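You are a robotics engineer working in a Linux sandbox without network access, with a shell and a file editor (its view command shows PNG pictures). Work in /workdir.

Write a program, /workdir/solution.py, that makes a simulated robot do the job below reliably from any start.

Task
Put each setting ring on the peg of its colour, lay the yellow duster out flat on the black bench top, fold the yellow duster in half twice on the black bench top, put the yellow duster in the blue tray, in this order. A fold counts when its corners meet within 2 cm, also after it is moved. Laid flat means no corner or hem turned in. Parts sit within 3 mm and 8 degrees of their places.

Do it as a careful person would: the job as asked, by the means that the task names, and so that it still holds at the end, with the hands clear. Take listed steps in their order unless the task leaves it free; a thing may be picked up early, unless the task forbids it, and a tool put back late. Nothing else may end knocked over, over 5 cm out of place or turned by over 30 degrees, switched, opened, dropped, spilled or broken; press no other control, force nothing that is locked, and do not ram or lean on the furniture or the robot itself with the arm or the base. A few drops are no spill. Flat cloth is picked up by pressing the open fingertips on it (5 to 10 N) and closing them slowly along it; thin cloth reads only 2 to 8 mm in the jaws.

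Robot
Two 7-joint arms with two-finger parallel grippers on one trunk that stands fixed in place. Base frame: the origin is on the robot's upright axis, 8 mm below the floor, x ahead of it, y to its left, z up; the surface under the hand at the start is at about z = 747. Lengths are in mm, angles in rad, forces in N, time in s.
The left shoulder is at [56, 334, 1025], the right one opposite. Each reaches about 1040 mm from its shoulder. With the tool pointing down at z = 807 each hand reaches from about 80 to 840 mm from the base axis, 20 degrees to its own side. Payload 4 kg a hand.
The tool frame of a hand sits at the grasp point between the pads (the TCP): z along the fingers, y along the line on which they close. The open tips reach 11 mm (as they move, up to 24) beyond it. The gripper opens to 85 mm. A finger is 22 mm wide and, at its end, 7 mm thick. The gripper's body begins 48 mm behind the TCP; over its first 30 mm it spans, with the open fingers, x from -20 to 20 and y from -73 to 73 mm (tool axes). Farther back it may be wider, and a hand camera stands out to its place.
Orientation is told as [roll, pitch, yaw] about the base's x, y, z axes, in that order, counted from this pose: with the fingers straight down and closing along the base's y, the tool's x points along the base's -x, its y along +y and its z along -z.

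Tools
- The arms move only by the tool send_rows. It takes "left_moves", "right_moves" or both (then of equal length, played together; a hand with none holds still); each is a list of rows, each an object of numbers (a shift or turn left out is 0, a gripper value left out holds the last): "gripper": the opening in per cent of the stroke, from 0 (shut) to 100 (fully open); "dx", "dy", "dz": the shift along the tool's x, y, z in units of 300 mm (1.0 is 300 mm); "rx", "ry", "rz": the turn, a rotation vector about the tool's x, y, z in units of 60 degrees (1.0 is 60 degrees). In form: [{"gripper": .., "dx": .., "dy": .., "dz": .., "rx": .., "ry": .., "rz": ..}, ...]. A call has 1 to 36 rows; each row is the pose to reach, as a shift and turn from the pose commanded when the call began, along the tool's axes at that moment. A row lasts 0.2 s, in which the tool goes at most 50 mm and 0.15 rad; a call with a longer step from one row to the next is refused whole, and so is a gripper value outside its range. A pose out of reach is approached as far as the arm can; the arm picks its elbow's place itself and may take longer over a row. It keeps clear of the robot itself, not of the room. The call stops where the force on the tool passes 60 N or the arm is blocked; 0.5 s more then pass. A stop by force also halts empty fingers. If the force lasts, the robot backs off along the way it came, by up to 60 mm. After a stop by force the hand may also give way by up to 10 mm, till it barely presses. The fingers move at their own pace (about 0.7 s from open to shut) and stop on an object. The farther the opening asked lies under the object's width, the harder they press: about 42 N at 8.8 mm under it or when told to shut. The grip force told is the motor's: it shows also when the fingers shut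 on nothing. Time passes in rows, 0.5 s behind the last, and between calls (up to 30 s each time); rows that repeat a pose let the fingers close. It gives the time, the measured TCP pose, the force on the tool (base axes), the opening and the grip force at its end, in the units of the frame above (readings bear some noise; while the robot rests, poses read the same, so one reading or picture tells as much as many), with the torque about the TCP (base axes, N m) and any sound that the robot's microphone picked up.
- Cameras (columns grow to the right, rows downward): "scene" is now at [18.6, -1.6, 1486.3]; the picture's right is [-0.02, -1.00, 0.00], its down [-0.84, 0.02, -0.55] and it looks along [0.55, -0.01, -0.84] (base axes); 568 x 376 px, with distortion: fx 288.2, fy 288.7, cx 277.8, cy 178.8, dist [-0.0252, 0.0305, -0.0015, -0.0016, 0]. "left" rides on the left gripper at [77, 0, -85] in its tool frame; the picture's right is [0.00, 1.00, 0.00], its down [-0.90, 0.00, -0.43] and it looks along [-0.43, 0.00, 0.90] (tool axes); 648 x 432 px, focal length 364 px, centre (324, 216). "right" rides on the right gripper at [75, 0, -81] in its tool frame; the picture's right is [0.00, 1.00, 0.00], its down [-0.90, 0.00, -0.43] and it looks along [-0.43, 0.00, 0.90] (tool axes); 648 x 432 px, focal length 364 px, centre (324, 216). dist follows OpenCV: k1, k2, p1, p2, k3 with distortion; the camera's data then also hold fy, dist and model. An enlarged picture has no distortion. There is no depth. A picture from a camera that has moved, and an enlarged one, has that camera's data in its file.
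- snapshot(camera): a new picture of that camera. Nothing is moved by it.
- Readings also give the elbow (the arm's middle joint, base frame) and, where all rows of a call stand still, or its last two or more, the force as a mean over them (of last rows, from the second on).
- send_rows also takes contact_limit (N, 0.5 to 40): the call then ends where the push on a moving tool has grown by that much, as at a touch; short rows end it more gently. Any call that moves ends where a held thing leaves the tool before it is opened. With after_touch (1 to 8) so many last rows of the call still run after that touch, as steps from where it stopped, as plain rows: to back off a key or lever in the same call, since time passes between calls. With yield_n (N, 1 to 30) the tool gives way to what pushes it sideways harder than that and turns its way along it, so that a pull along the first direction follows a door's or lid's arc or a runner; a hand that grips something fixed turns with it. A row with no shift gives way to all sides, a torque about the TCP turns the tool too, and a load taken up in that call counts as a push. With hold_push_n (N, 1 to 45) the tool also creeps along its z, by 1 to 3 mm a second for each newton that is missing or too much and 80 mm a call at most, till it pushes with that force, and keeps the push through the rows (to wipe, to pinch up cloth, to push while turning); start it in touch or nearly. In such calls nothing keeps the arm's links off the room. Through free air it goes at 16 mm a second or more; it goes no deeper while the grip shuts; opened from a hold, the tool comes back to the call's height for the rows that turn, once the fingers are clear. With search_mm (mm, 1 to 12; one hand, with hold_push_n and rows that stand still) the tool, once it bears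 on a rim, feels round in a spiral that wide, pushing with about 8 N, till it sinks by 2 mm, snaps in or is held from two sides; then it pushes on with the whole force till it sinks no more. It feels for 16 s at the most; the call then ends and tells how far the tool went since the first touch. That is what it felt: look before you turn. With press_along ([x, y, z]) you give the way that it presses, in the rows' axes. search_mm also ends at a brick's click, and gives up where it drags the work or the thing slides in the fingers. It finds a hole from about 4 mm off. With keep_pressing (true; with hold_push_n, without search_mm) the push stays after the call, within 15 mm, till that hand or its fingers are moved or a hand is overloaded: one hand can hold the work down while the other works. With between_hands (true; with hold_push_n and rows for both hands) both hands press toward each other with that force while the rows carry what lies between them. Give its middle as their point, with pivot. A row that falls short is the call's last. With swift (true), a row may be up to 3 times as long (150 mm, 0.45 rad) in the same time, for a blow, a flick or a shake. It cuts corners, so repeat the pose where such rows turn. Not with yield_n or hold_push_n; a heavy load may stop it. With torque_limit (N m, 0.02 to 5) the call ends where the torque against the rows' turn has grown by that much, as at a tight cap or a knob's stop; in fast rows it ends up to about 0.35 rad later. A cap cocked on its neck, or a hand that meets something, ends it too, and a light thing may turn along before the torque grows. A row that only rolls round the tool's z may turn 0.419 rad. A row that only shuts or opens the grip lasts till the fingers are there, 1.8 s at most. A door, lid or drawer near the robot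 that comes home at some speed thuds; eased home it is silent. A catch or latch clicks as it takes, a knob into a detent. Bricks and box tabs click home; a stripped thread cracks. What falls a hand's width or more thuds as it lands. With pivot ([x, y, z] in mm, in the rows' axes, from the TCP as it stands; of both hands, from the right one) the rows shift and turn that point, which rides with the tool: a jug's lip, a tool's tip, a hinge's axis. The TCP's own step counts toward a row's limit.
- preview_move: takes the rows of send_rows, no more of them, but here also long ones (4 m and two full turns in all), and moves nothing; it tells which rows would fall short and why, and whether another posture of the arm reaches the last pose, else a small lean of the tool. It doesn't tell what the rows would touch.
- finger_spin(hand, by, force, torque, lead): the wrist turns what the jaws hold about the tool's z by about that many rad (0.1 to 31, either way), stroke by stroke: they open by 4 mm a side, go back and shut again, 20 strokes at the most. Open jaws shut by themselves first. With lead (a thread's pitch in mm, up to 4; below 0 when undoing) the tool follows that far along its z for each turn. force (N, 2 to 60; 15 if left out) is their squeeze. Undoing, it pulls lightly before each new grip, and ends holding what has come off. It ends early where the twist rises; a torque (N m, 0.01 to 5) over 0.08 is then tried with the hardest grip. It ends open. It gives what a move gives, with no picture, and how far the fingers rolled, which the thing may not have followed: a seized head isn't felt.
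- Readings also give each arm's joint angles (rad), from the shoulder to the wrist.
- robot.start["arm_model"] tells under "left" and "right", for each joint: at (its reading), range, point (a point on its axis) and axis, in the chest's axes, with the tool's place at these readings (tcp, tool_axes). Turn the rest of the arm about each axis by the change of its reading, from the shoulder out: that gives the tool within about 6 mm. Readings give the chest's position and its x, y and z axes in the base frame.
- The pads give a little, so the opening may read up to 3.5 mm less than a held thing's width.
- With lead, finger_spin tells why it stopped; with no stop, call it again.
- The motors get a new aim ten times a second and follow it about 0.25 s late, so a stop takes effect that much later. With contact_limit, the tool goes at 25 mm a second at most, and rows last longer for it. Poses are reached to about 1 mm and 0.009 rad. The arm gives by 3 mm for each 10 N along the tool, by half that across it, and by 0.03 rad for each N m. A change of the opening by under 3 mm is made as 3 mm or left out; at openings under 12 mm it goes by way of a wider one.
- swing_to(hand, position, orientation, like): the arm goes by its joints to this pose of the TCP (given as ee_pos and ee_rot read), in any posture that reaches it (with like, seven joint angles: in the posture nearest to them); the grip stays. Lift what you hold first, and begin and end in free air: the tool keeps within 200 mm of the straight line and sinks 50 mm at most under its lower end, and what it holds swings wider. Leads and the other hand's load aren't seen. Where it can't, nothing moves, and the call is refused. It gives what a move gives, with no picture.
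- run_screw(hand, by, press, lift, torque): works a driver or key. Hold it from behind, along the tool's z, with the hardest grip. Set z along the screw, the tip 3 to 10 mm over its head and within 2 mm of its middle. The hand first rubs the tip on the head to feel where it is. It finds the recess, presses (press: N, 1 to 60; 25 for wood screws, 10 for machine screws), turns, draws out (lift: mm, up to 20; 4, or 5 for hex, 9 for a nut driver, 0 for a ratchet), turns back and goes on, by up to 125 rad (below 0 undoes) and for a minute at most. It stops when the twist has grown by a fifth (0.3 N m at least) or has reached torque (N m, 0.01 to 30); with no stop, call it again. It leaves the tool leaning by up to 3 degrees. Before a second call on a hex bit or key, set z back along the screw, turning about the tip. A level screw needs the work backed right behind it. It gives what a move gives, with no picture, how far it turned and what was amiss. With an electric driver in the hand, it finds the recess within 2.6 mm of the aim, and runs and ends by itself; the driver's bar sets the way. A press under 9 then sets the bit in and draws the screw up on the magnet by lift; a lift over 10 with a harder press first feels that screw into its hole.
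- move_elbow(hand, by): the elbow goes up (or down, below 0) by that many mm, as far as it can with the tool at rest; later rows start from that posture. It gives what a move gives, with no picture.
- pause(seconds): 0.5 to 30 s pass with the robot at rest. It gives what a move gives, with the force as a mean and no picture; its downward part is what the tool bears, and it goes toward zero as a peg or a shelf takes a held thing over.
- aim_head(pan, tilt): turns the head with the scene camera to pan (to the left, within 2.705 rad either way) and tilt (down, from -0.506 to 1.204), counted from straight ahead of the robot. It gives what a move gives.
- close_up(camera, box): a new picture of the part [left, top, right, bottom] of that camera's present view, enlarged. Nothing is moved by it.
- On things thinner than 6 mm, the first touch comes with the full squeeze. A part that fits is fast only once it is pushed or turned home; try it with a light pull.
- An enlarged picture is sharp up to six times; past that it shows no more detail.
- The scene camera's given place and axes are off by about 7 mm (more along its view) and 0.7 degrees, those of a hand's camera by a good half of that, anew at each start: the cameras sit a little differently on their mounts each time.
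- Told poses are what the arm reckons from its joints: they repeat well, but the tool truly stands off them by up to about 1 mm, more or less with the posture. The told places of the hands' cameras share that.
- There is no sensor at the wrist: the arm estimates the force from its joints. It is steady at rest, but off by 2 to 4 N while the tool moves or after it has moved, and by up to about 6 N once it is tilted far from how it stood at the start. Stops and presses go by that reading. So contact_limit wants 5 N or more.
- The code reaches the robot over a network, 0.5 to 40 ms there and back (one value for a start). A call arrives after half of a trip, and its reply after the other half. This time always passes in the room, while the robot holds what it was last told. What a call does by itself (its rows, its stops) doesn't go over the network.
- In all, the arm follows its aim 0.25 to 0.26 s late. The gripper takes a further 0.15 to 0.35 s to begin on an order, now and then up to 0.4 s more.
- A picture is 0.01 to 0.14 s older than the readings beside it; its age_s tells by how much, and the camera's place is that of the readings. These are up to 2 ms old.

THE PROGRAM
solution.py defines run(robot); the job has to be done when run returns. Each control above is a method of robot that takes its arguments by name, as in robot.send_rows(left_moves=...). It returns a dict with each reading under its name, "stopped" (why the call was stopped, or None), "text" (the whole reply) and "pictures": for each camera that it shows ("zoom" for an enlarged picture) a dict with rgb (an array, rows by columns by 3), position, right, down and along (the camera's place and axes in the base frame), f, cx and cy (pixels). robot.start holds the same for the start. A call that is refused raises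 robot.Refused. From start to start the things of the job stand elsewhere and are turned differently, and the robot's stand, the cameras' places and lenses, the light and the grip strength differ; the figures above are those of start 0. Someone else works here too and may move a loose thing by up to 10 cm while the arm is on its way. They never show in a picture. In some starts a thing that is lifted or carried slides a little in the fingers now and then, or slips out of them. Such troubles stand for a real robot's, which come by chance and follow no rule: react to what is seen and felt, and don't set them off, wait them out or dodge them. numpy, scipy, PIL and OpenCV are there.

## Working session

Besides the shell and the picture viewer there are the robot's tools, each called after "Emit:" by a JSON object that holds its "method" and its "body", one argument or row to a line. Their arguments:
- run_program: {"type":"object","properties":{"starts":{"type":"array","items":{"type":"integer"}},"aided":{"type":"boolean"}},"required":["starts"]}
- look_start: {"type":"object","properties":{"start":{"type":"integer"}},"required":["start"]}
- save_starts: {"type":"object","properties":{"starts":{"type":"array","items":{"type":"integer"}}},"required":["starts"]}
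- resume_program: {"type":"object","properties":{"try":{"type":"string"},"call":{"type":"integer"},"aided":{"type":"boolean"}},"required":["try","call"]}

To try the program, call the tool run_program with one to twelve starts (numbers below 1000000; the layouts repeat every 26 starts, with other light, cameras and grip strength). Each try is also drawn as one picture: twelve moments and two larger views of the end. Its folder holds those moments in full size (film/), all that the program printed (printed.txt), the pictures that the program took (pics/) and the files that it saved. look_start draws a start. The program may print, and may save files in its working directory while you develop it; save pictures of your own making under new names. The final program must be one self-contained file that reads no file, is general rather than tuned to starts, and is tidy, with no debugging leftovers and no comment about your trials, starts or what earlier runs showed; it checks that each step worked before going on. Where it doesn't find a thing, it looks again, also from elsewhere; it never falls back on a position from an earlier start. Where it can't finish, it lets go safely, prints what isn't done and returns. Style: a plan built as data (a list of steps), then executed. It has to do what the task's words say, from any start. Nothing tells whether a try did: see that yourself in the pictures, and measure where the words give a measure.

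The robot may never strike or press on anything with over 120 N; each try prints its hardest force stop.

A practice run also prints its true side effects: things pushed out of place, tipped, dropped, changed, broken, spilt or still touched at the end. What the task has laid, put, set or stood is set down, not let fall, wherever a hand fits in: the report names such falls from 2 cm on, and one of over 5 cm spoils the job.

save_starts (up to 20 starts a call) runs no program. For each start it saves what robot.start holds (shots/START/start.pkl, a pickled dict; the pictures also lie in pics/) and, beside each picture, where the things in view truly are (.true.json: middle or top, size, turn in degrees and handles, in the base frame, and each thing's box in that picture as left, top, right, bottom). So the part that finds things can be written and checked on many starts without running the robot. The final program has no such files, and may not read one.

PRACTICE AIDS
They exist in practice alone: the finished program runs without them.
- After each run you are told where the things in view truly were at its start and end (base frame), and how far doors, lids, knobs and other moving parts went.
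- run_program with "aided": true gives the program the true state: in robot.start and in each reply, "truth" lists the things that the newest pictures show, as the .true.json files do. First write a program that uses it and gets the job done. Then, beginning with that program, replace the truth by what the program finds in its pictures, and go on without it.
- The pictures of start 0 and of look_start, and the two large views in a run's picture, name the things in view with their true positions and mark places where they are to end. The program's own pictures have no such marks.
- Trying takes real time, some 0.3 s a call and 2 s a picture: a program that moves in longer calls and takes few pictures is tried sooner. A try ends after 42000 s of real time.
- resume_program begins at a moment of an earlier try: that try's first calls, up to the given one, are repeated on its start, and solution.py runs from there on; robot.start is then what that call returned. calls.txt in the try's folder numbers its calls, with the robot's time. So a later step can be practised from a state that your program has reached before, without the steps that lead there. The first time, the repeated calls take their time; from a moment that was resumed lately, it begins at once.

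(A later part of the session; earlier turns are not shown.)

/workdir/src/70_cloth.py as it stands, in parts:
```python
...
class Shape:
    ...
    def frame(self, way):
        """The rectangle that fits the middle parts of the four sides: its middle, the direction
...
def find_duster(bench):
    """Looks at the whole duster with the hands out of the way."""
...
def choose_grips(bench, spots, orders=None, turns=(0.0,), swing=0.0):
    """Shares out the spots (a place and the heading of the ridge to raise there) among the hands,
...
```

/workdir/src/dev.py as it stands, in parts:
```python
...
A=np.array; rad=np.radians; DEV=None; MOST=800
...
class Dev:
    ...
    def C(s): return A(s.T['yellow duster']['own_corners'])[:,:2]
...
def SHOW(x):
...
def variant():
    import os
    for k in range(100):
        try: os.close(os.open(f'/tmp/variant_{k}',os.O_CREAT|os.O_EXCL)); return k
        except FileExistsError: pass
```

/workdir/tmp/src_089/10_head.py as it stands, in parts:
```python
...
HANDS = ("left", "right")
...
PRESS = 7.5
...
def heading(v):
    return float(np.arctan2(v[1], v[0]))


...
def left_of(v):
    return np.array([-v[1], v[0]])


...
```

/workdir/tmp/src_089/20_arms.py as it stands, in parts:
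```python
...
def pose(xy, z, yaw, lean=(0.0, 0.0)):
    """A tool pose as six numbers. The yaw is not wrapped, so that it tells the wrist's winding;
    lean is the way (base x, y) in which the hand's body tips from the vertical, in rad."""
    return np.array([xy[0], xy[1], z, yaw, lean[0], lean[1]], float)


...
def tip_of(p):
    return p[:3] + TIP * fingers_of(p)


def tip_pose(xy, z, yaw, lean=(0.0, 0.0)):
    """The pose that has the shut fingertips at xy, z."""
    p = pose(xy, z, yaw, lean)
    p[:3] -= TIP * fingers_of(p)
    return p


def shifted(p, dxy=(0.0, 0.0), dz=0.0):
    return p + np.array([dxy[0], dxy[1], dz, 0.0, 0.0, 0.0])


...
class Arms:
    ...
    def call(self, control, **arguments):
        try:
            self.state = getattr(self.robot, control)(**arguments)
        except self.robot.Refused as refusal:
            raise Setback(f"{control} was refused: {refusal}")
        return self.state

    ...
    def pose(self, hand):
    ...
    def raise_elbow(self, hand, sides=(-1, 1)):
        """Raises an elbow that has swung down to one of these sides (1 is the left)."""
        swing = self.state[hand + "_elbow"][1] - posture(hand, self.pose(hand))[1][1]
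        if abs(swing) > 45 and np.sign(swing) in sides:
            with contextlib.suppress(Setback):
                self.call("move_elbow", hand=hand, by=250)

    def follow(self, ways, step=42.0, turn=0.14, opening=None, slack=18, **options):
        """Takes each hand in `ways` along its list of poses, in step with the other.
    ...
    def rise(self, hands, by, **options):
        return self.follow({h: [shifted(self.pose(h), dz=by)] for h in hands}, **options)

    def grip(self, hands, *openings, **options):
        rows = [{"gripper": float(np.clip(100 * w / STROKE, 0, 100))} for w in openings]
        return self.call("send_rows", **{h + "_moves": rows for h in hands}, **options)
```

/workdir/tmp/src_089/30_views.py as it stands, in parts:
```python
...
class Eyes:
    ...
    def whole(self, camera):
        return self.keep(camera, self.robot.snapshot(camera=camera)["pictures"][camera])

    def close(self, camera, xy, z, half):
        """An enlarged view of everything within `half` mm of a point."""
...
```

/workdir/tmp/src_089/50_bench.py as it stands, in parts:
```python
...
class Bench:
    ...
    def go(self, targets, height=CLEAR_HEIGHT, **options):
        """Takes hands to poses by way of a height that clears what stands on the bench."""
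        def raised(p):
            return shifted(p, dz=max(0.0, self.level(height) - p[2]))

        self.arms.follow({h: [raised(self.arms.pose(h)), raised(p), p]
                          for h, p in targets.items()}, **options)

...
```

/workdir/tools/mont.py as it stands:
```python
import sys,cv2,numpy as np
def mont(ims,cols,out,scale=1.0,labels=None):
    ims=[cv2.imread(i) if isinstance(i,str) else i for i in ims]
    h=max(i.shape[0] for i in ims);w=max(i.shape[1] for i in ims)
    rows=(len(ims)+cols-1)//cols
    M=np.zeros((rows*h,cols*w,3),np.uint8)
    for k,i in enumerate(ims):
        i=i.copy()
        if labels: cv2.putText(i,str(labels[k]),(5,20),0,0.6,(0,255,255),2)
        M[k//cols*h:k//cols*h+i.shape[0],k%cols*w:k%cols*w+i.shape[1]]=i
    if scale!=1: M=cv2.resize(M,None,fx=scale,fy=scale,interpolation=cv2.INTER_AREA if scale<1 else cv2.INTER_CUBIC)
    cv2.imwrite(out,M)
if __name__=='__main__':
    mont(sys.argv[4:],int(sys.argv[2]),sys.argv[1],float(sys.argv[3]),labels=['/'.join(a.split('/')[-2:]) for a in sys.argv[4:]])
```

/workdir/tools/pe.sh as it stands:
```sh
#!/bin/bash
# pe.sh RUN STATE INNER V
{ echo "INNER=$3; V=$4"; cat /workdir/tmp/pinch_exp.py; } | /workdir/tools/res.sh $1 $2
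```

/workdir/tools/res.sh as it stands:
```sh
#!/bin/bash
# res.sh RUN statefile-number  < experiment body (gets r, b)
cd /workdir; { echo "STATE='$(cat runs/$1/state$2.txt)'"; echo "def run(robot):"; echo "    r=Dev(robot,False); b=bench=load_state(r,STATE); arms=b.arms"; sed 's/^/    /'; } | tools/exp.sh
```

View /workdir/tmp/a.png

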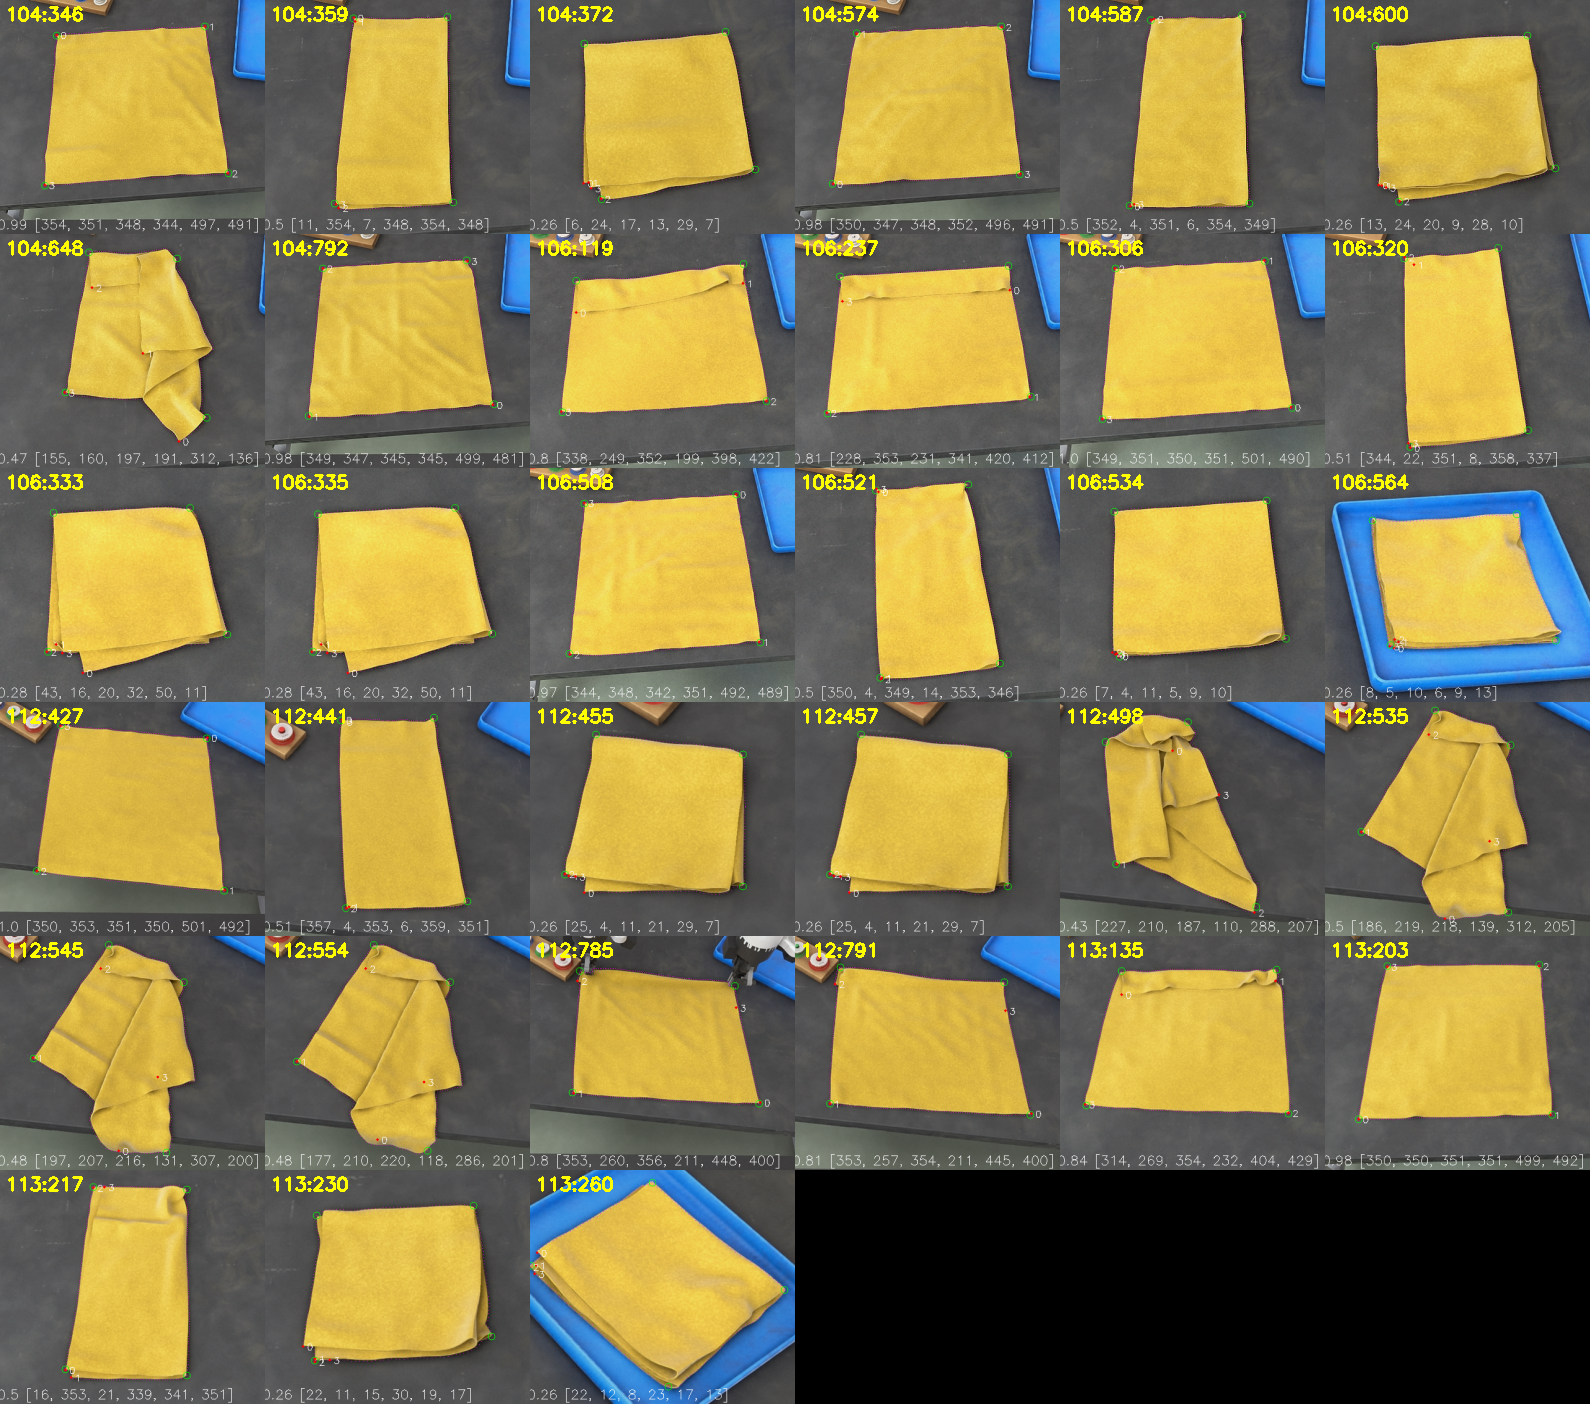

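```bash
cd /workdir; export PYTHONPATH=$PYTHONPATH:tools; cat tools/exp.sh tools/ws.py; cat > tools/inner.py <<'E'
# inner.py RUN N: the corners of the bottom layer after the first fold that ends at call N
import sys,re,numpy as np
for part in open(f'/workdir/runs/{sys.argv[1]}/log.txt').read().split(' STEP '):
    T=re.findall(r'#(\d+) TRUE \S+ \[.*?\] (.*)',part)
    if part.startswith('fold the duster in half\n') and T and int(T[-1][0])==int(sys.argv[2]):
        a=np.array(re.findall(r'frame \[.*?\] \[(.*?)\]',part)[-1].split(),float); C=np.array(eval(T[-2][1]))[:,:2]; print(np.flatnonzero((C-C.mean(0))@a>0).tolist())
E
python3 tools/inner.py 123_start104 359; python3 tools/inner.py 123_start112 441; sed -n '/^#359 STEP/,/^#372 STEP/p' runs/123_start104/log.txt | cut -c1-230; sed -n '358,361p' runs/123_start104/calls.txt | cut -c1-100
```

```text
#!/bin/bash
# solution.py = library + harness + experiment (stdin, or the last one with "again")
cd /workdir; [ "$1" = again ] || cat > tmp/exp.py
rm -f /tmp/variant_*; cat src/[0-8]*.py src/dev.py tmp/exp.py > solution.py; python3 tools/lint.py
import glob,cv2,sys
from mont import mont
f=sorted(sum([glob.glob(f'/workdir/runs/{p}_*/w*.png') for p in sys.argv[2:]],[]))
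mont([cv2.resize(cv2.imread(x),(480,320),interpolation=cv2.INTER_AREA) for x in f],int(sys.argv[1]),'/workdir/tmp/a.png',1,[x[14:17]+x[-9:-4] for x in f])
[1, 2]
[0, 1]
#359 STEP fold the duster in half again
>> 360 snapshot {'camera': 'scene'}
>> 361 close_up {'camera': 'scene', 'box': [163, 157, 360, 287]}
#361 TRUE 0.5 [11, 354, 7, 348, 354, 348] [[598, 144, 744], [598, 143, 733], [244, 140, 738], [250, 145, 737]]
#361   rect [182. 353. 179. 351.] misfit 6.35 blunt 12.35 wavy 9.32 area 1.03
#361   frame [425.5  59.5] [1000.     0.5] 360.38 182.39 357.36
#361   grips ('left', [423.9, 119.7], [270.,   0.,  -0.]) ('right', [424. ,  -0.6], [90., -0.,  0.]) 12.39
>> 362 send_ 15 4s t691.4 | l [424.8, 118.9, 807.4] y-90 F[0.6, 2.6, -0.2] w68.3 e190 j-1.9 | r [425.3, -0.0, 808.1] y90 F[2.7, 0.9, -0.1] w68.3 e-106 j-2.0
>> 363 send_ 11 3s t694.1 | l [423.6, 119.5, 757.5] y-90 F[-0.6, 3.1, 0.6] w68.3 e174 j-1.9 | r [424.3, -1.2, 758.2] y90 F[1.3, 0.1, 0.2] w68.3 e-89 j-2.0
>> 364 close_up {'camera': 'scene', 'box': [131, 144, 390, 315]}
#364   strayed 0.0
>> 365 send_ 3 4s t695.3 | l [424.2, 119.3, 751.2] y-90 F[-0.33, 2.45, 1.77] w68.3 e172 j-1.9 | r [424.7, -0.8, 750.7] y90 F[0.69, 0.21, 1.65] w68.3 e-86 j-2.0
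>> 366 send_ 10 96s t704.6 | l [425.1, 117.6, 758.5] y-90 F[-1.09, 1.16, 7.87] w4.8 e172 j-1.9 | r [424.7, 0.4, 758.2] y90 F[-0.85, 0.0, 8.14] w3.6 e-87 j-2.0
#366   pinch [4.8, 3.6]
#366   runway [459.2  44.3] 3.66 -12.6
>> 367 send_ 31 51s t711.9 | l [465.9, 105.3, 762.2] y-86 F[0.0, -0.6, 1.5] w4.8 e167 j-1.8 | r [474.2, -15.0, 763.6] y94 F[-1.6, 1.1, 0.0] w3.6 e-106 j-1.8
>> 368 send_ 1 7s t713.2 | l [465.7, 105.3, 762.5] y-86 F[0.18, -0.48, 1.04] w33.6 e167 j-1.8 | r [474.2, -14.9, 763.6] y94 F[-1.33, 0.65, -0.54] w33.6 e-106 j-1.8
>> 369 send_ 4 3s t714.8 | l [491.6, 104.5, 868.2] y-86 F[-2.0, 0.5, 0.2] w33.9 e184 j-1.8 | r [499.2, -11.8, 867.7] y93 F[-0.9, 1.9, -1.5] w33.6 e-123 j-1.9
>> 370 send_ 15 2s t718.3 | l [330.7, 401.0, 1029.4] y180 F[-1.2, 1.5, -0.2] w33.6 e334 j0.3 | r [329.7, -399.6, 1030.3] y-180 F[0.9, 1.0, 0.6] w33.6 e-338 j0.2
>> 371 snapshot {'camera': 'scene'}
>> 372 close_up {'camera': 'scene', 'box': [200, 180, 334, 268]}
#372 TRUE 0.26 [6, 24, 17, 13, 29, 7] [[313, 124, 733], [312, 118, 736], [293, 103, 739], [305, 115, 738]]
#372   meet 19.82 17.3
#372   rect [168.1 179.  172.7 197. ] misfit 18.28 blunt 20.57 wavy 16.51 area 1.1
#372 SETBACK the corners of the second fold do not meet
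#372 STEP lay the duster out flat
358 685.9 s snapshot
359 686.0 s close_up
360 686.2 s snapshot
361 686.2 s close_up
```

```bash
cd /workdir; export PYTHONPATH=$PYTHONPATH:tools; cat > tmp/pinch_exp.py <<'E'
k=variant(); o=dict(span=68,tilt=0,off=1.0,inset=31,press=PRESS,staged=0,stepw=9,wait=3); o.update(V[k]); globals().update(o)
shape=find_duster(b); C0=A(r.T['yellow duster']['own_corners'])
middle, ahead, _, width = shape.frame(0); L=left_of(ahead)
far=(C0[:,:2]-middle)@ahead>0; inner=np.isin(range(4),INNER)
order=[np.flatnonzero((far==x)&(inner==y))[0] for x,y in((0,0),(0,1),(1,1),(1,0))]
true_mid=C0[order[1:3],:2].mean(0)
middle = middle - [2.5,0] + off * ahead
grips = choose_grips(b, [(middle + (width/2-31)*L, heading(L)),(middle - (width/2-31)*L, heading(L))])
for h in HANDS:
    p=grips[h]; grips[h]=tip_pose(tip_of(p)[:2]-(inset-31)*L,tip_of(p)[2],p[3],p[4:]+(tilt*ahead if h=='left' else 0))
def moved(tag):
    b.eyes.whole('scene'); p=arms.pose('left'); s=arms.state
    print(tag,((r.C-C0[:,:2])@ahead)[order].round(),'w',[arms.width(h) for h in HANDS],'z',round(p[2]-b.z,1),'tilt',round(1000*p[4:]@ahead,1),'F',s['left_contact_force'][2],'T',round(A(s['left_torque'])[:2]@L,2),'aim',round((tip_of(p)[:2]-true_mid)@ahead,1))
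    SHOW(b.eyes.close('left',tip_of(p)[:2]+15*L,b.z+10,60))
print(V[k])
b.go({h: shifted(p, dz=50) for h, p in grips.items()},opening=span)
for hand in grips: arms.raise_elbow(hand)
arms.follow({h: [shifted(p, dz=30), shifted(p, dz=2)] for h, p in grips.items()}, step=5, contact_limit=9)
if staged: moved('above')
arms.grip(grips,*[span]*wait,hold_push_n=press)
moved('down')
if staged:
    for ws in ([68,59],[50],[41],[32,23],[14,0,0,0]):
        arms.grip(grips,*ws,hold_push_n=press); moved(ws[-1])
else:
    arms.grip(grips, *np.arange(span, 12, -stepw), 0, 0, 0, hold_push_n=press); moved('shut')
E
tools/pe.sh 123_start104 359 "[1,2]" "[dict(staged=1),dict(),dict(tilt=0.015),dict(tilt=-0.015)]"
```

```text
UNDEFINED off in run
UNDEFINED inset in run
UNDEFINED tilt in run
UNDEFINED span in run
UNDEFINED staged in run
UNDEFINED span in run
UNDEFINED wait in run
UNDEFINED press in run
UNDEFINED staged in run
UNDEFINED press in run
UNDEFINED span in run
UNDEFINED stepw in run
UNDEFINED press in run
```

Emit:
{"method": "resume_program", "body": {
  "try": "123_start104",
  "call": 359,
  "aided": true
}}

```text
start 104: the program ran to its end; ended at 708 s after 27 calls; force stops 0; side effects: gc cloth is still touched; picture: runs/124_start104/film.png
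truly, at the start (base frame, mm): wooden peg stand middle [696.0, 267.0, 751.0], turned 75.0 degrees; white-banded setting ring middle [662.0, 455.0, 739.0], turned 118.0 degrees; blue-banded setting ring middle [471.0, 411.0, 739.0], turned -167.0 degrees; green-banded setting ring middle [348.0, 120.0, 739.0], turned -132.0 degrees; red-banded setting ring middle [406.0, 462.0, 739.0], turned -8.0 degrees; yellow duster middle [745.0, -38.0, 754.0], its own corners [[665.0, 9.0, 733.0], [665.0, -128.0, 733.0], [812.0, -10.0, 758.0], [707.0, 97.0, 733.0]], 23% lying open; black bench top top [636.0, -14.0, 732.0], turned -86.0 degrees; tray top [559.0, -272.0, 736.0], turned -99.0 degrees; blue tray middle [559.0, -272.0, 745.0], turned -99.0 degrees; orange rubber stop middle [480.0, 702.0, 741.0], turned -86.0 degrees; brass thumb nut middle [545.0, 706.0, 740.0], turned -86.0 degrees; brass thumb nut middle [610.0, 711.0, 740.0], turned -86.0 degrees; black clamp bar middle [571.0, 773.0, 737.0], turned -87.0 degrees
truly, at the end (base frame, mm): wooden peg stand middle [695.0, 267.0, 751.0], turned 75.0 degrees; red-banded setting ring middle [716.0, 344.0, 757.0], turned 22.0 degrees; yellow duster middle [423.0, 57.0, 737.0], its own corners [[571.0, 141.0, 744.0], [572.0, 138.0, 733.0], [264.0, 126.0, 739.0], [280.0, 144.0, 733.0]], 43% lying open; tray top [559.0, -272.0, 736.0], turned -99.0 degrees; blue tray middle [559.0, -272.0, 745.0], turned -99.0 degrees
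{'staged': 1}
above [0. 0. 0. 0.] w [68.3, 68.0] z 25.9 tilt 4.0 F 1.9 T -0.24 aim 3.5
down [0. 0. 0. 0.] w [68.3, 68.3] z 21.7 tilt 2.0 F 0.0 T -0.16 aim 3.9
59 [ 6.  6. -3. -2.] w [59.1, 59.1] z 21.9 tilt -2.0 F 11.3 T 0.02 aim 5.4
50 [10. 10. -7. -7.] w [50.1, 49.6] z 23.6 tilt -2.0 F 9.8 T -0.04 aim 5.6
41 [ 15.  15. -12. -12.] w [40.3, 40.0] z 25.1 tilt -4.0 F 9.2 T 0.03 aim 5.5
23 [ 23.  22. -21. -21.] w [21.6, 22.7] z 26.8 tilt -4.0 F 7.6 T -0.21 aim 5.6
0 [ 31.  22. -23. -25.] w [4.5, 3.9] z 27.1 tilt -2.0 F 7.5 T 0.16 aim 6.4
```

```bash
cd /workdir; export PYTHONPATH=$PYTHONPATH:tools; python3 tools/ws.py 4 124
```

```text
(no output)
```

View /workdir/tmp/a.png

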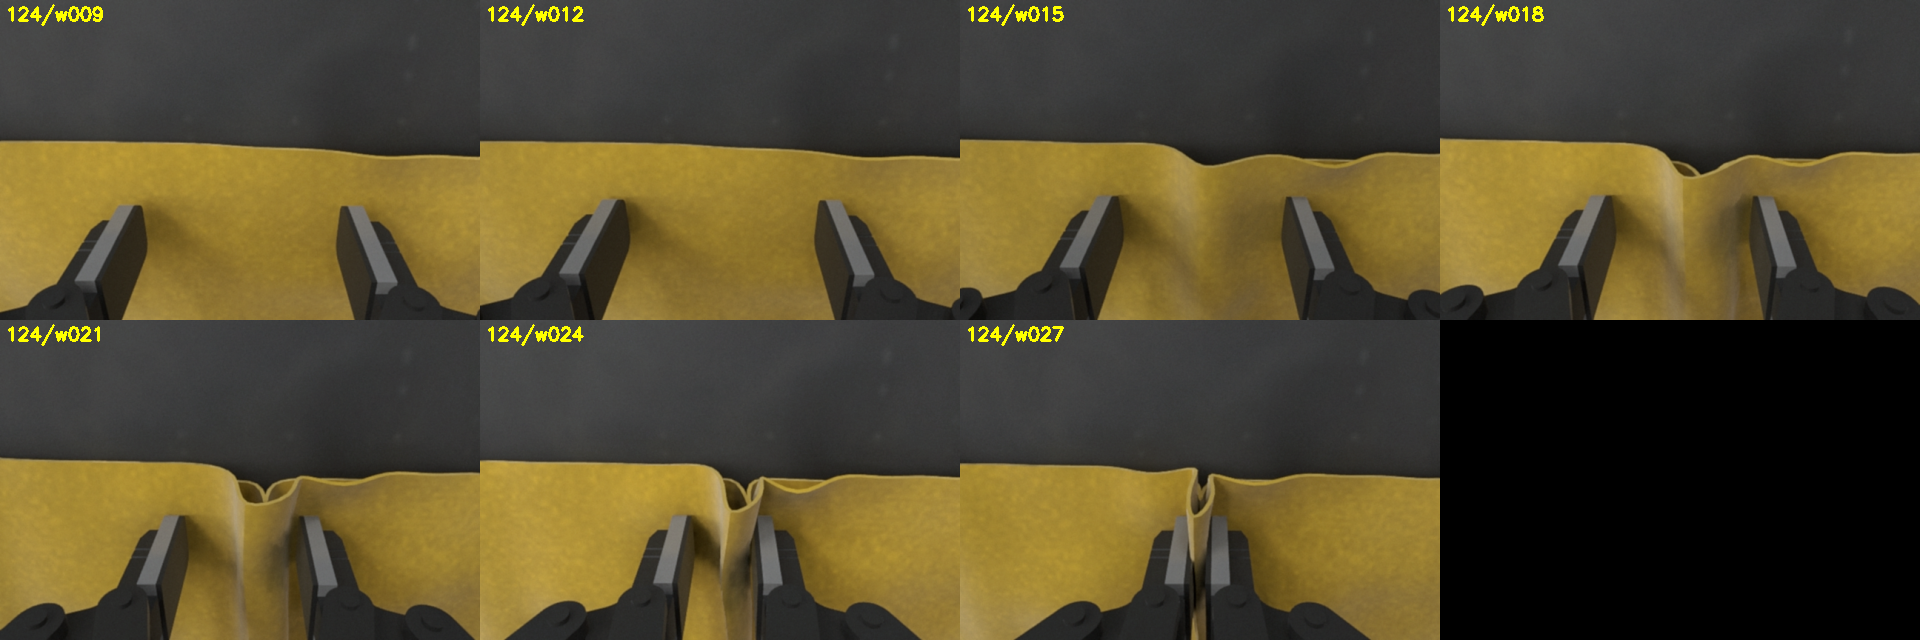

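```bash
cd /workdir; export PYTHONPATH=$PYTHONPATH:tools; cat > tmp/pinch_exp.py <<'E'
from types import SimpleNamespace
k=variant(); o=SimpleNamespace(**{**dict(span=68,off=1.0,press=PRESS,stepw=9,seed=None),**V[k]})
shape=find_duster(b); C0=A(r.T['yellow duster']['own_corners'])
middle, ahead, _, width = shape.frame(0); L=left_of(ahead)
far=(C0[:,:2]-middle)@ahead>0; inner=np.isin(range(4),INNER)
order=[np.flatnonzero((far==x)&(inner==y))[0] for x,y in((0,0),(0,1),(1,1),(1,0))]
true_mid=C0[order[1:3],:2].mean(0)
middle = middle - [2.5,0] + o.off * ahead
grips = choose_grips(b, [(middle + (width/2-31)*L, heading(L)),(middle - (width/2-31)*L, heading(L))])
def moved(tag):
    b.eyes.whole('scene'); p=arms.pose('left'); s=arms.state
    print(tag,((r.C-C0[:,:2])@ahead)[order].round(),'w',[arms.width(h) for h in HANDS],'aim',round((tip_of(p)[:2]-true_mid)@ahead,1))
    SHOW(b.eyes.close('left',tip_of(p)[:2]+20*L,b.z+10,45))
print(V[k]); span=o.span; first=o.seed[0] if o.seed else span
b.go({h: shifted(p, dz=50) for h, p in grips.items()},opening=first)
for hand in grips: arms.raise_elbow(hand)
arms.follow({h: [shifted(p, dz=30), shifted(p, dz=2)] for h, p in grips.items()}, step=5, contact_limit=9)
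if o.seed:
    arms.grip(grips,first,first,*o.seed,hold_push_n=o.press)
    arms.rise(grips,14); span-=o.seed[0]-o.seed[-1]; arms.grip(grips,span); moved('seed')
    arms.follow({h: [p] for h, p in grips.items()}, step=5, contact_limit=9)
ws=np.arange(span, 12, -o.stepw)
arms.grip(grips,span,span,span,*ws[ws>30],hold_push_n=o.press); moved('half')
arms.grip(grips,*ws[ws<=30], 0, 0, hold_push_n=o.press); moved('shut')
E
tools/pe.sh 123_start104 359 "[1,2]" "[dict(seed=(26,14)),dict(seed=(44,36,28)),dict(stepw=3.5)]"
```

```text
(no output)
```

Emit:
{"method": "resume_program", "body": {
  "try": "123_start104",
  "call": 359,
  "aided": true
}}

```text
start 104: the program crashed; ended at 696 s after 9 calls; force stops 0; side effects: none; picture: runs/125_start104/film.png
truly, at the start (base frame, mm): wooden peg stand middle [696.0, 267.0, 751.0], turned 75.0 degrees; white-banded setting ring middle [662.0, 455.0, 739.0], turned 118.0 degrees; blue-banded setting ring middle [471.0, 411.0, 739.0], turned -167.0 degrees; green-banded setting ring middle [348.0, 120.0, 739.0], turned -132.0 degrees; red-banded setting ring middle [406.0, 462.0, 739.0], turned -8.0 degrees; yellow duster middle [745.0, -38.0, 754.0], its own corners [[665.0, 9.0, 733.0], [665.0, -128.0, 733.0], [812.0, -10.0, 758.0], [707.0, 97.0, 733.0]], 23% lying open; black bench top top [636.0, -14.0, 732.0], turned -86.0 degrees; tray top [559.0, -272.0, 736.0], turned -99.0 degrees; blue tray middle [559.0, -272.0, 745.0], turned -99.0 degrees; orange rubber stop middle [480.0, 702.0, 741.0], turned -86.0 degrees; brass thumb nut middle [545.0, 706.0, 740.0], turned -86.0 degrees; brass thumb nut middle [610.0, 711.0, 740.0], turned -86.0 degrees; black clamp bar middle [571.0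, 773.0, 737.0], turned -87.0 degrees
truly, at the end (base frame, mm): wooden peg stand middle [695.0, 267.0, 751.0], turned 75.0 degrees; red-banded setting ring middle [716.0, 344.0, 757.0], turned 22.0 degrees; yellow duster middle [423.0, 61.0, 735.0], its own corners [[589.0, 148.0, 744.0], [592.0, 144.0, 733.0], [251.0, 138.0, 739.0], [257.0, 150.0, 734.0]], 49% lying open; black bench top top [636.0, -14.0, 732.0], turned -86.0 degrees; tray top [559.0, -272.0, 736.0], turned -99.0 degrees; blue tray middle [559.0, -272.0, 745.0], turned -99.0 degrees
{'seed': (26, 14)}
Traceback (most recent call last):
  File "solution.py", line 2009, in run
    arms.rise(grips,14); span-=o.seed[0]-o.seed[-1]; arms.grip(grips,span); moved('seed')
    ~~~~~~~~~^^^^^^^^^^
  File "solution.py", line 324, in rise
    return self.follow({h: [shifted(self.pose(h), dz=by)] for h in hands}, **options)
           ~~~~~~~~~~~^^^^^^^^^^^^^^^^^^^^^^^^^^^^^^^^^^^^^^^^^^^^^^^^^^^^^^^^^^^^^^^
  File "solution.py", line 302, in follow
    raise Setback(stopped)
<run_path>.Setback: stopped in row 1 (left hand): the held thing left the tool; the commanded pose is now the measured one
```

Emit:
{"method": "resume_program", "body": {
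  "try": "123_start104",
  "call": 359,
  "aided": true
}}

```text
start 104: the program ran to its end; ended at 710 s after 19 calls; force stops 0; side effects: gc cloth is still touched; picture: runs/126_start104/film.png
truly, at the start (base frame, mm): wooden peg stand middle [696.0, 267.0, 751.0], turned 75.0 degrees; white-banded setting ring middle [662.0, 455.0, 739.0], turned 118.0 degrees; blue-banded setting ring middle [471.0, 411.0, 739.0], turned -167.0 degrees; green-banded setting ring middle [348.0, 120.0, 739.0], turned -132.0 degrees; red-banded setting ring middle [406.0, 462.0, 739.0], turned -8.0 degrees; yellow duster middle [745.0, -38.0, 754.0], its own corners [[665.0, 9.0, 733.0], [665.0, -128.0, 733.0], [812.0, -10.0, 758.0], [707.0, 97.0, 733.0]], 23% lying open; black bench top top [636.0, -14.0, 732.0], turned -86.0 degrees; tray top [559.0, -272.0, 736.0], turned -99.0 degrees; blue tray middle [559.0, -272.0, 745.0], turned -99.0 degrees; orange rubber stop middle [480.0, 702.0, 741.0], turned -86.0 degrees; brass thumb nut middle [545.0, 706.0, 740.0], turned -86.0 degrees; brass thumb nut middle [610.0, 711.0, 740.0], turned -86.0 degrees; black clamp bar middle [571.0, 773.0, 737.0], turned -87.0 degrees
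truly, at the end (base frame, mm): wooden peg stand middle [695.0, 267.0, 751.0], turned 75.0 degrees; red-banded setting ring middle [716.0, 344.0, 757.0], turned 22.0 degrees; yellow duster middle [424.0, 60.0, 737.0], its own corners [[569.0, 141.0, 745.0], [571.0, 139.0, 733.0], [276.0, 140.0, 739.0], [284.0, 152.0, 734.0]], 42% lying open; tray top [559.0, -272.0, 736.0], turned -99.0 degrees; blue tray middle [559.0, -272.0, 745.0], turned -99.0 degrees
{'seed': (44, 36, 28)}
seed [ 7.  8. -7. -6.] w [52.1, 52.1] aim 3.6
half [ 16.  17. -12. -12.] w [33.9, 33.3] aim 5.2
shut [ 35.  34. -24. -27.] w [5.3, 5.9] aim 5.0
```

Emit:
{"method": "resume_program", "body": {
  "try": "123_start104",
  "call": 359,
  "aided": true
}}

```text
start 104: the program ran to its end; ended at 704 s after 13 calls; force stops 0; side effects: gc cloth is still touched; picture: runs/127_start104/film.png
truly, at the start (base frame, mm): wooden peg stand middle [696.0, 267.0, 751.0], turned 75.0 degrees; white-banded setting ring middle [662.0, 455.0, 739.0], turned 118.0 degrees; blue-banded setting ring middle [471.0, 411.0, 739.0], turned -167.0 degrees; green-banded setting ring middle [348.0, 120.0, 739.0], turned -132.0 degrees; red-banded setting ring middle [406.0, 462.0, 739.0], turned -8.0 degrees; yellow duster middle [745.0, -38.0, 754.0], its own corners [[665.0, 9.0, 733.0], [665.0, -128.0, 733.0], [812.0, -10.0, 758.0], [707.0, 97.0, 733.0]], 23% lying open; black bench top top [636.0, -14.0, 732.0], turned -86.0 degrees; tray top [559.0, -272.0, 736.0], turned -99.0 degrees; blue tray middle [559.0, -272.0, 745.0], turned -99.0 degrees; orange rubber stop middle [480.0, 702.0, 741.0], turned -86.0 degrees; brass thumb nut middle [545.0, 706.0, 740.0], turned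 -86.0 degrees; brass thumb nut middle [610.0, 711.0, 740.0], turned -86.0 degrees; black clamp bar middle [571.0, 773.0, 737.0], turned -87.0 degrees
truly, at the end (base frame, mm): wooden peg stand middle [695.0, 267.0, 751.0], turned 75.0 degrees; red-banded setting ring middle [716.0, 344.0, 757.0], turned 22.0 degrees; yellow duster middle [424.0, 59.0, 737.0], its own corners [[566.0, 145.0, 745.0], [568.0, 143.0, 733.0], [273.0, 134.0, 739.0], [281.0, 146.0, 733.0]], 41% lying open; tray top [559.0, -272.0, 736.0], turned -99.0 degrees; blue tray middle [559.0, -272.0, 745.0], turned -99.0 degrees
{'stepw': 3.5}
half [ 19.  20. -18. -17.] w [32.5, 31.9] aim 4.9
shut [ 32.  31. -27. -30.] w [3.1, 3.6] aim 5.5
```

```bash
cd /workdir; export PYTHONPATH=$PYTHONPATH:tools; python3 tools/ws.py 3 125 126 127
```

```text
(no output)
```

View /workdir/tmp/a.png

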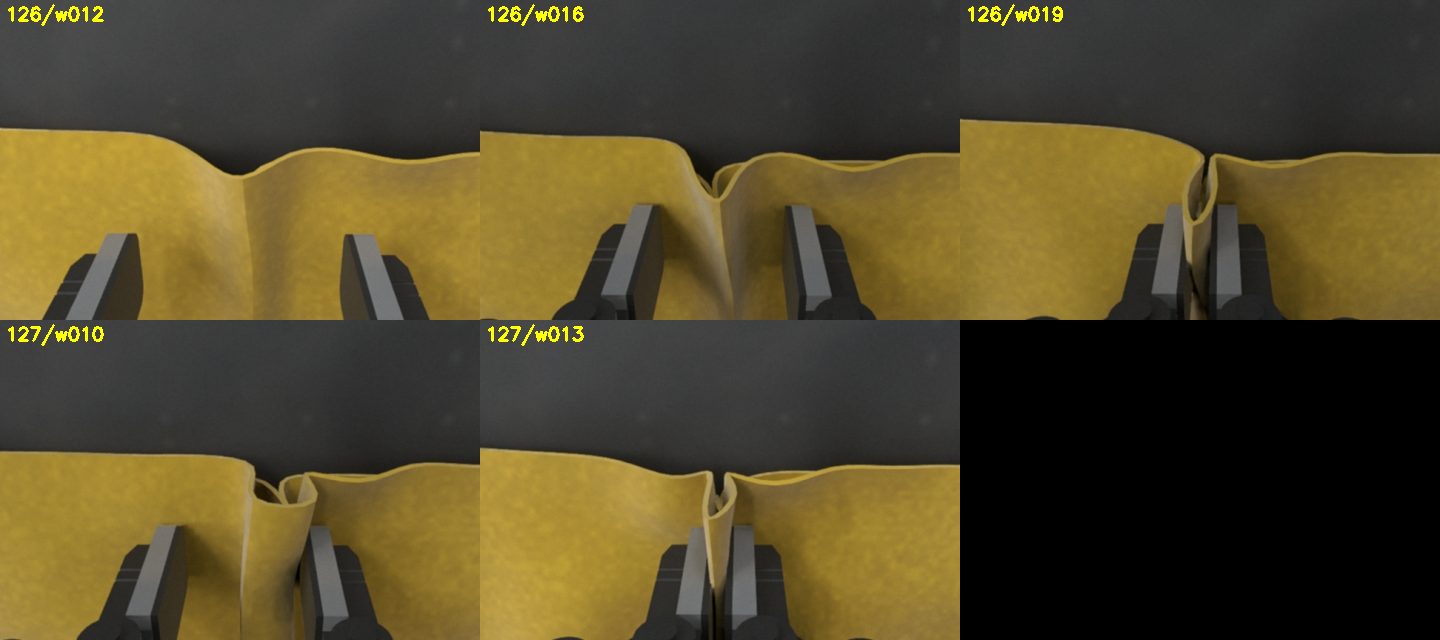

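```bash
cd /workdir; export PYTHONPATH=$PYTHONPATH:tools; cat > tmp/pinch_exp.py <<'E'
from types import SimpleNamespace
k=variant(); o=SimpleNamespace(**{**dict(span=68,off=0,press=PRESS,stepw=9,seed=None),**V[k]})
shape=find_duster(b); C0=A(r.T['yellow duster']['own_corners'])
middle, ahead, _, width = shape.frame(0); L=left_of(ahead)
far=(C0[:,:2]-middle)@ahead>0; inner=np.isin(range(4),INNER)
order=[np.flatnonzero((far==x)&(inner==y))[0] for x,y in((0,0),(0,1),(1,1),(1,0))]
true_mid=C0[order[1:3],:2].mean(0)
mid={'left':middle + ((true_mid-middle)@ahead+o.off-1) * ahead,'right':middle+((C0[:,:2].mean(0)-middle)@ahead-1)*ahead}
grips = choose_grips(b, [(mid['left'] + (width/2-31)*L, heading(L)),(mid['right'] - (width/2-31)*L, heading(L))])
def moved(tag):
    b.eyes.whole('scene'); p=arms.pose('left'); s=arms.state
    print(tag,((r.C-C0[:,:2])@ahead)[order].round(),'w',[arms.width(h) for h in HANDS],'aim',round((tip_of(p)[:2]-true_mid)@ahead,1),end=' | ')
    SHOW(b.eyes.close('left',tip_of(p)[:2]+20*L,b.z+10,45))
print(V[k]); span=o.span; first=o.seed[0] if o.seed else span
b.go({h: shifted(p, dz=50) for h, p in grips.items()},opening=first)
for hand in grips: arms.raise_elbow(hand)
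arms.follow({h: [shifted(p, dz=30), shifted(p, dz=2)] for h, p in grips.items()}, step=5, contact_limit=9)
if o.seed:
    arms.grip(grips,first,first,*o.seed,hold_push_n=o.press)
    arms.rise(grips,14); span-=o.seed[0]-o.seed[-1]; arms.grip(grips,span); moved('seed')
    arms.follow({h: [p] for h, p in grips.items()}, step=5, contact_limit=9)
ws=np.arange(span, 12, -o.stepw)
arms.grip(grips,span,span,span,*ws, 0, 0, hold_push_n=o.press); moved('shut')
arms.rise(HANDS,185,step=30); arms.call('pause',seconds=0.5); b.eyes.whole('scene')
C=A(r.T['yellow duster']['own_corners'])[order]; D=np.c_[-C[:,2],C[:,:2]@L]; D-=D[3]
print('RES',[arms.width(h) for h in HANDS],D[:3].round().tolist(),round(np.linalg.norm(D[:,None]-D,axis=2).max()))
E
tools/pe.sh 123_start104 359 "[1,2]" "[dict(seed=(36,28,20),span=60,off=4.5),dict(seed=(36,28,20),span=60,off=-4.5),dict(off=-4.5),dict(off=4.5,stepw=3.5)]"
```

```text
(no output)
```

Emit:
{"method": "resume_program", "body": {
  "try": "123_start104",
  "call": 359,
  "aided": true
}}

```text
start 104: the program ran to its end; ended at 711 s after 19 calls; force stops 0; side effects: gc cloth is still touched; picture: runs/128_start104/film.png
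truly, at the start (base frame, mm): wooden peg stand middle [696.0, 267.0, 751.0], turned 75.0 degrees; white-banded setting ring middle [662.0, 455.0, 739.0], turned 118.0 degrees; blue-banded setting ring middle [471.0, 411.0, 739.0], turned -167.0 degrees; green-banded setting ring middle [348.0, 120.0, 739.0], turned -132.0 degrees; red-banded setting ring middle [406.0, 462.0, 739.0], turned -8.0 degrees; yellow duster middle [745.0, -38.0, 754.0], its own corners [[665.0, 9.0, 733.0], [665.0, -128.0, 733.0], [812.0, -10.0, 758.0], [707.0, 97.0, 733.0]], 23% lying open; black bench top top [636.0, -14.0, 732.0], turned -86.0 degrees; tray top [559.0, -272.0, 736.0], turned -99.0 degrees; blue tray middle [559.0, -272.0, 745.0], turned -99.0 degrees; orange rubber stop middle [480.0, 702.0, 741.0], turned -86.0 degrees; brass thumb nut middle [545.0, 706.0, 740.0], turned -86.0 degrees; brass thumb nut middle [610.0, 711.0, 740.0], turned -86.0 degrees; black clamp bar middle [571.0, 773.0, 737.0], turned -87.0 degrees
truly, at the end (base frame, mm): wooden peg stand middle [695.0, 267.0, 751.0], turned 75.0 degrees; white-banded setting ring middle [673.0, 185.0, 757.0], turned -154.0 degrees; blue-banded setting ring middle [686.0, 233.0, 757.0], turned -139.0 degrees; green-banded setting ring middle [700.0, 286.0, 757.0], turned -65.0 degrees; red-banded setting ring middle [716.0, 344.0, 757.0], turned 22.0 degrees; yellow duster middle [423.0, 56.0, 848.0], its own corners [[447.0, 144.0, 776.0], [425.0, 124.0, 752.0], [411.0, 126.0, 754.0], [410.0, 144.0, 768.0]], 7% lying open; black bench top top [636.0, -14.0, 732.0], turned -86.0 degrees; tray top [559.0, -272.0, 736.0], turned -99.0 degrees; blue tray middle [559.0, -272.0, 745.0], turned -99.0 degrees
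{'seed': (36, 28, 20), 'span': 60, 'off': 4.5}
seed [ 8.  9. -6. -8.] w [44.0, 44.0] aim 2.6 | shut [ 26.  24. -18. -28.] w [4.8, 3.1] aim 4.4 | RES [3.1, 3.1] [[8.0, 0.0], [22.0, -18.0], [24.0, -20.0]] 31
```

Emit:
{"method": "resume_program", "body": {
  "try": "123_start104",
  "call": 359,
  "aided": true
}}

```text
start 104: the program ran to its end; ended at 712 s after 19 calls; force stops 0; side effects: gc cloth is still touched; picture: runs/129_start104/film.png
truly, at the start (base frame, mm): wooden peg stand middle [696.0, 267.0, 751.0], turned 75.0 degrees; white-banded setting ring middle [662.0, 455.0, 739.0], turned 118.0 degrees; blue-banded setting ring middle [471.0, 411.0, 739.0], turned -167.0 degrees; green-banded setting ring middle [348.0, 120.0, 739.0], turned -132.0 degrees; red-banded setting ring middle [406.0, 462.0, 739.0], turned -8.0 degrees; yellow duster middle [745.0, -38.0, 754.0], its own corners [[665.0, 9.0, 733.0], [665.0, -128.0, 733.0], [812.0, -10.0, 758.0], [707.0, 97.0, 733.0]], 23% lying open; black bench top top [636.0, -14.0, 732.0], turned -86.0 degrees; tray top [559.0, -272.0, 736.0], turned -99.0 degrees; blue tray middle [559.0, -272.0, 745.0], turned -99.0 degrees; orange rubber stop middle [480.0, 702.0, 741.0], turned -86.0 degrees; brass thumb nut middle [545.0, 706.0, 740.0], turned -86.0 degrees; brass thumb nut middle [610.0, 711.0, 740.0], turned -86.0 degrees; black clamp bar middle [571.0, 773.0, 737.0], turned -87.0 degrees
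truly, at the end (base frame, mm): wooden peg stand middle [695.0, 267.0, 751.0], turned 75.0 degrees; white-banded setting ring middle [673.0, 185.0, 757.0], turned -154.0 degrees; blue-banded setting ring middle [686.0, 233.0, 757.0], turned -139.0 degrees; green-banded setting ring middle [700.0, 286.0, 757.0], turned -65.0 degrees; red-banded setting ring middle [716.0, 344.0, 757.0], turned 22.0 degrees; yellow duster middle [419.0, 40.0, 840.0], its own corners [[444.0, 124.0, 760.0], [413.0, 63.0, 733.0], [408.0, 68.0, 739.0], [399.0, 132.0, 764.0]], 9% lying open; black bench top top [636.0, -14.0, 732.0], turned -86.0 degrees; tray top [559.0, -272.0, 736.0], turned -99.0 degrees; blue tray middle [559.0, -272.0, 745.0], turned -99.0 degrees
{'seed': (36, 28, 20), 'span': 60, 'off': -4.5}
seed [  9.   9. -11. -10.] w [44.5, 44.0] aim -5.2 | shut [ 23.  22. -20. -22.] w [8.7, 3.9] aim -3.8 | RES [8.4, 3.9] [[-4.0, 8.0], [21.0, -56.0], [27.0, -61.0]] 76
```

Emit:
{"method": "resume_program", "body": {
  "try": "123_start104",
  "call": 359,
  "aided": true
}}

```text
start 104: the program ran to its end; ended at 707 s after 13 calls; force stops 0; side effects: gc cloth is still touched; picture: runs/130_start104/film.png
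truly, at the start (base frame, mm): wooden peg stand middle [696.0, 267.0, 751.0], turned 75.0 degrees; white-banded setting ring middle [662.0, 455.0, 739.0], turned 118.0 degrees; blue-banded setting ring middle [471.0, 411.0, 739.0], turned -167.0 degrees; green-banded setting ring middle [348.0, 120.0, 739.0], turned -132.0 degrees; red-banded setting ring middle [406.0, 462.0, 739.0], turned -8.0 degrees; yellow duster middle [745.0, -38.0, 754.0], its own corners [[665.0, 9.0, 733.0], [665.0, -128.0, 733.0], [812.0, -10.0, 758.0], [707.0, 97.0, 733.0]], 23% lying open; black bench top top [636.0, -14.0, 732.0], turned -86.0 degrees; tray top [559.0, -272.0, 736.0], turned -99.0 degrees; blue tray middle [559.0, -272.0, 745.0], turned -99.0 degrees; orange rubber stop middle [480.0, 702.0, 741.0], turned -86.0 degrees; brass thumb nut middle [545.0, 706.0, 740.0], turned -86.0 degrees; brass thumb nut middle [610.0, 711.0, 740.0], turned -86.0 degrees; black clamp bar middle [571.0, 773.0, 737.0], turned -87.0 degrees
truly, at the end (base frame, mm): wooden peg stand middle [695.0, 267.0, 751.0], turned 75.0 degrees; white-banded setting ring middle [673.0, 185.0, 757.0], turned -154.0 degrees; blue-banded setting ring middle [686.0, 233.0, 757.0], turned -139.0 degrees; green-banded setting ring middle [700.0, 286.0, 757.0], turned -65.0 degrees; red-banded setting ring middle [716.0, 344.0, 757.0], turned 22.0 degrees; yellow duster middle [413.0, 54.0, 854.0], its own corners [[435.0, 128.0, 761.0], [411.0, 117.0, 750.0], [389.0, 123.0, 771.0], [394.0, 139.0, 784.0]], 8% lying open; black bench top top [636.0, -14.0, 732.0], turned -86.0 degrees; tray top [559.0, -272.0, 736.0], turned -99.0 degrees; blue tray middle [559.0, -272.0, 745.0], turned -99.0 degrees
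{'off': -4.5}
shut [ 30.  28. -27. -28.] w [4.5, 3.6] aim -4.7 | RES [3.9, 3.6] [[-23.0, 11.0], [-10.0, -5.0], [11.0, -11.0]] 41
```

Emit:
{"method": "resume_program", "body": {
  "try": "123_start104",
  "call": 359,
  "aided": true
}}

```text
start 104: the program ran to its end; ended at 708 s after 13 calls; force stops 0; side effects: gc cloth is still touched; picture: runs/131_start104/film.png
truly, at the start (base frame, mm): wooden peg stand middle [696.0, 267.0, 751.0], turned 75.0 degrees; white-banded setting ring middle [662.0, 455.0, 739.0], turned 118.0 degrees; blue-banded setting ring middle [471.0, 411.0, 739.0], turned -167.0 degrees; green-banded setting ring middle [348.0, 120.0, 739.0], turned -132.0 degrees; red-banded setting ring middle [406.0, 462.0, 739.0], turned -8.0 degrees; yellow duster middle [745.0, -38.0, 754.0], its own corners [[665.0, 9.0, 733.0], [665.0, -128.0, 733.0], [812.0, -10.0, 758.0], [707.0, 97.0, 733.0]], 23% lying open; black bench top top [636.0, -14.0, 732.0], turned -86.0 degrees; tray top [559.0, -272.0, 736.0], turned -99.0 degrees; blue tray middle [559.0, -272.0, 745.0], turned -99.0 degrees; orange rubber stop middle [480.0, 702.0, 741.0], turned -86.0 degrees; brass thumb nut middle [545.0, 706.0, 740.0], turned -86.0 degrees; brass thumb nut middle [610.0, 711.0, 740.0], turned -86.0 degrees; black clamp bar middle [571.0, 773.0, 737.0], turned -87.0 degrees
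truly, at the end (base frame, mm): wooden peg stand middle [695.0, 267.0, 751.0], turned 75.0 degrees; white-banded setting ring middle [673.0, 185.0, 757.0], turned -154.0 degrees; blue-banded setting ring middle [686.0, 233.0, 757.0], turned -139.0 degrees; green-banded setting ring middle [700.0, 286.0, 757.0], turned -65.0 degrees; red-banded setting ring middle [716.0, 344.0, 757.0], turned 22.0 degrees; yellow duster middle [422.0, 57.0, 850.0], its own corners [[441.0, 147.0, 775.0], [424.0, 142.0, 768.0], [411.0, 123.0, 754.0], [411.0, 136.0, 768.0]], 6% lying open; black bench top top [636.0, -14.0, 732.0], turned -86.0 degrees; tray top [559.0, -272.0, 736.0], turned -99.0 degrees; blue tray middle [559.0, -272.0, 745.0], turned -99.0 degrees
{'off': 4.5, 'stepw': 3.5}
shut [ 31.  30. -28. -29.] w [5.6, 7.3] aim 5.7 | RES [3.6, 3.6] [[7.0, -11.0], [21.0, -24.0], [7.0, -5.0]] 32
```

```bash
cd /workdir; export PYTHONPATH=$PYTHONPATH:tools; python3 - <<'E'
s=open('tmp/pinch_exp.py').read()
s=s.replace("seed=None)","seed=None,until=0,up=5)")
s=s.replace("""arms.grip(grips,span,span,span,*ws, 0, 0, hold_push_n=o.press); moved('shut')""","""if o.until:
    arms.grip(grips,span,span,*np.linspace(span,o.until,1+round((span-o.until)/o.stepw)), hold_push_n=o.press); moved('half')
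    arms.follow({h:[shifted(p,dz=o.up)] for h,p in grips.items()}); arms.grip(grips,o.until/2,0,0); moved('shut')
else: arms.grip(grips,span,span,span,*ws, 0, 0, hold_push_n=o.press); moved('shut')""")
open('tmp/pinch_exp.py','w').write(s)
E
tools/pe.sh 123_start104 359 "[1,2]" "[dict(seed=(36,28,20),span=101,until=36,off=4.5),dict(seed=(36,28,20),span=101,until=36,off=-3),dict(seed=(36,28,20),span=101,until=52,off=4.5,up=4)]"
```

```text
(no output)
```

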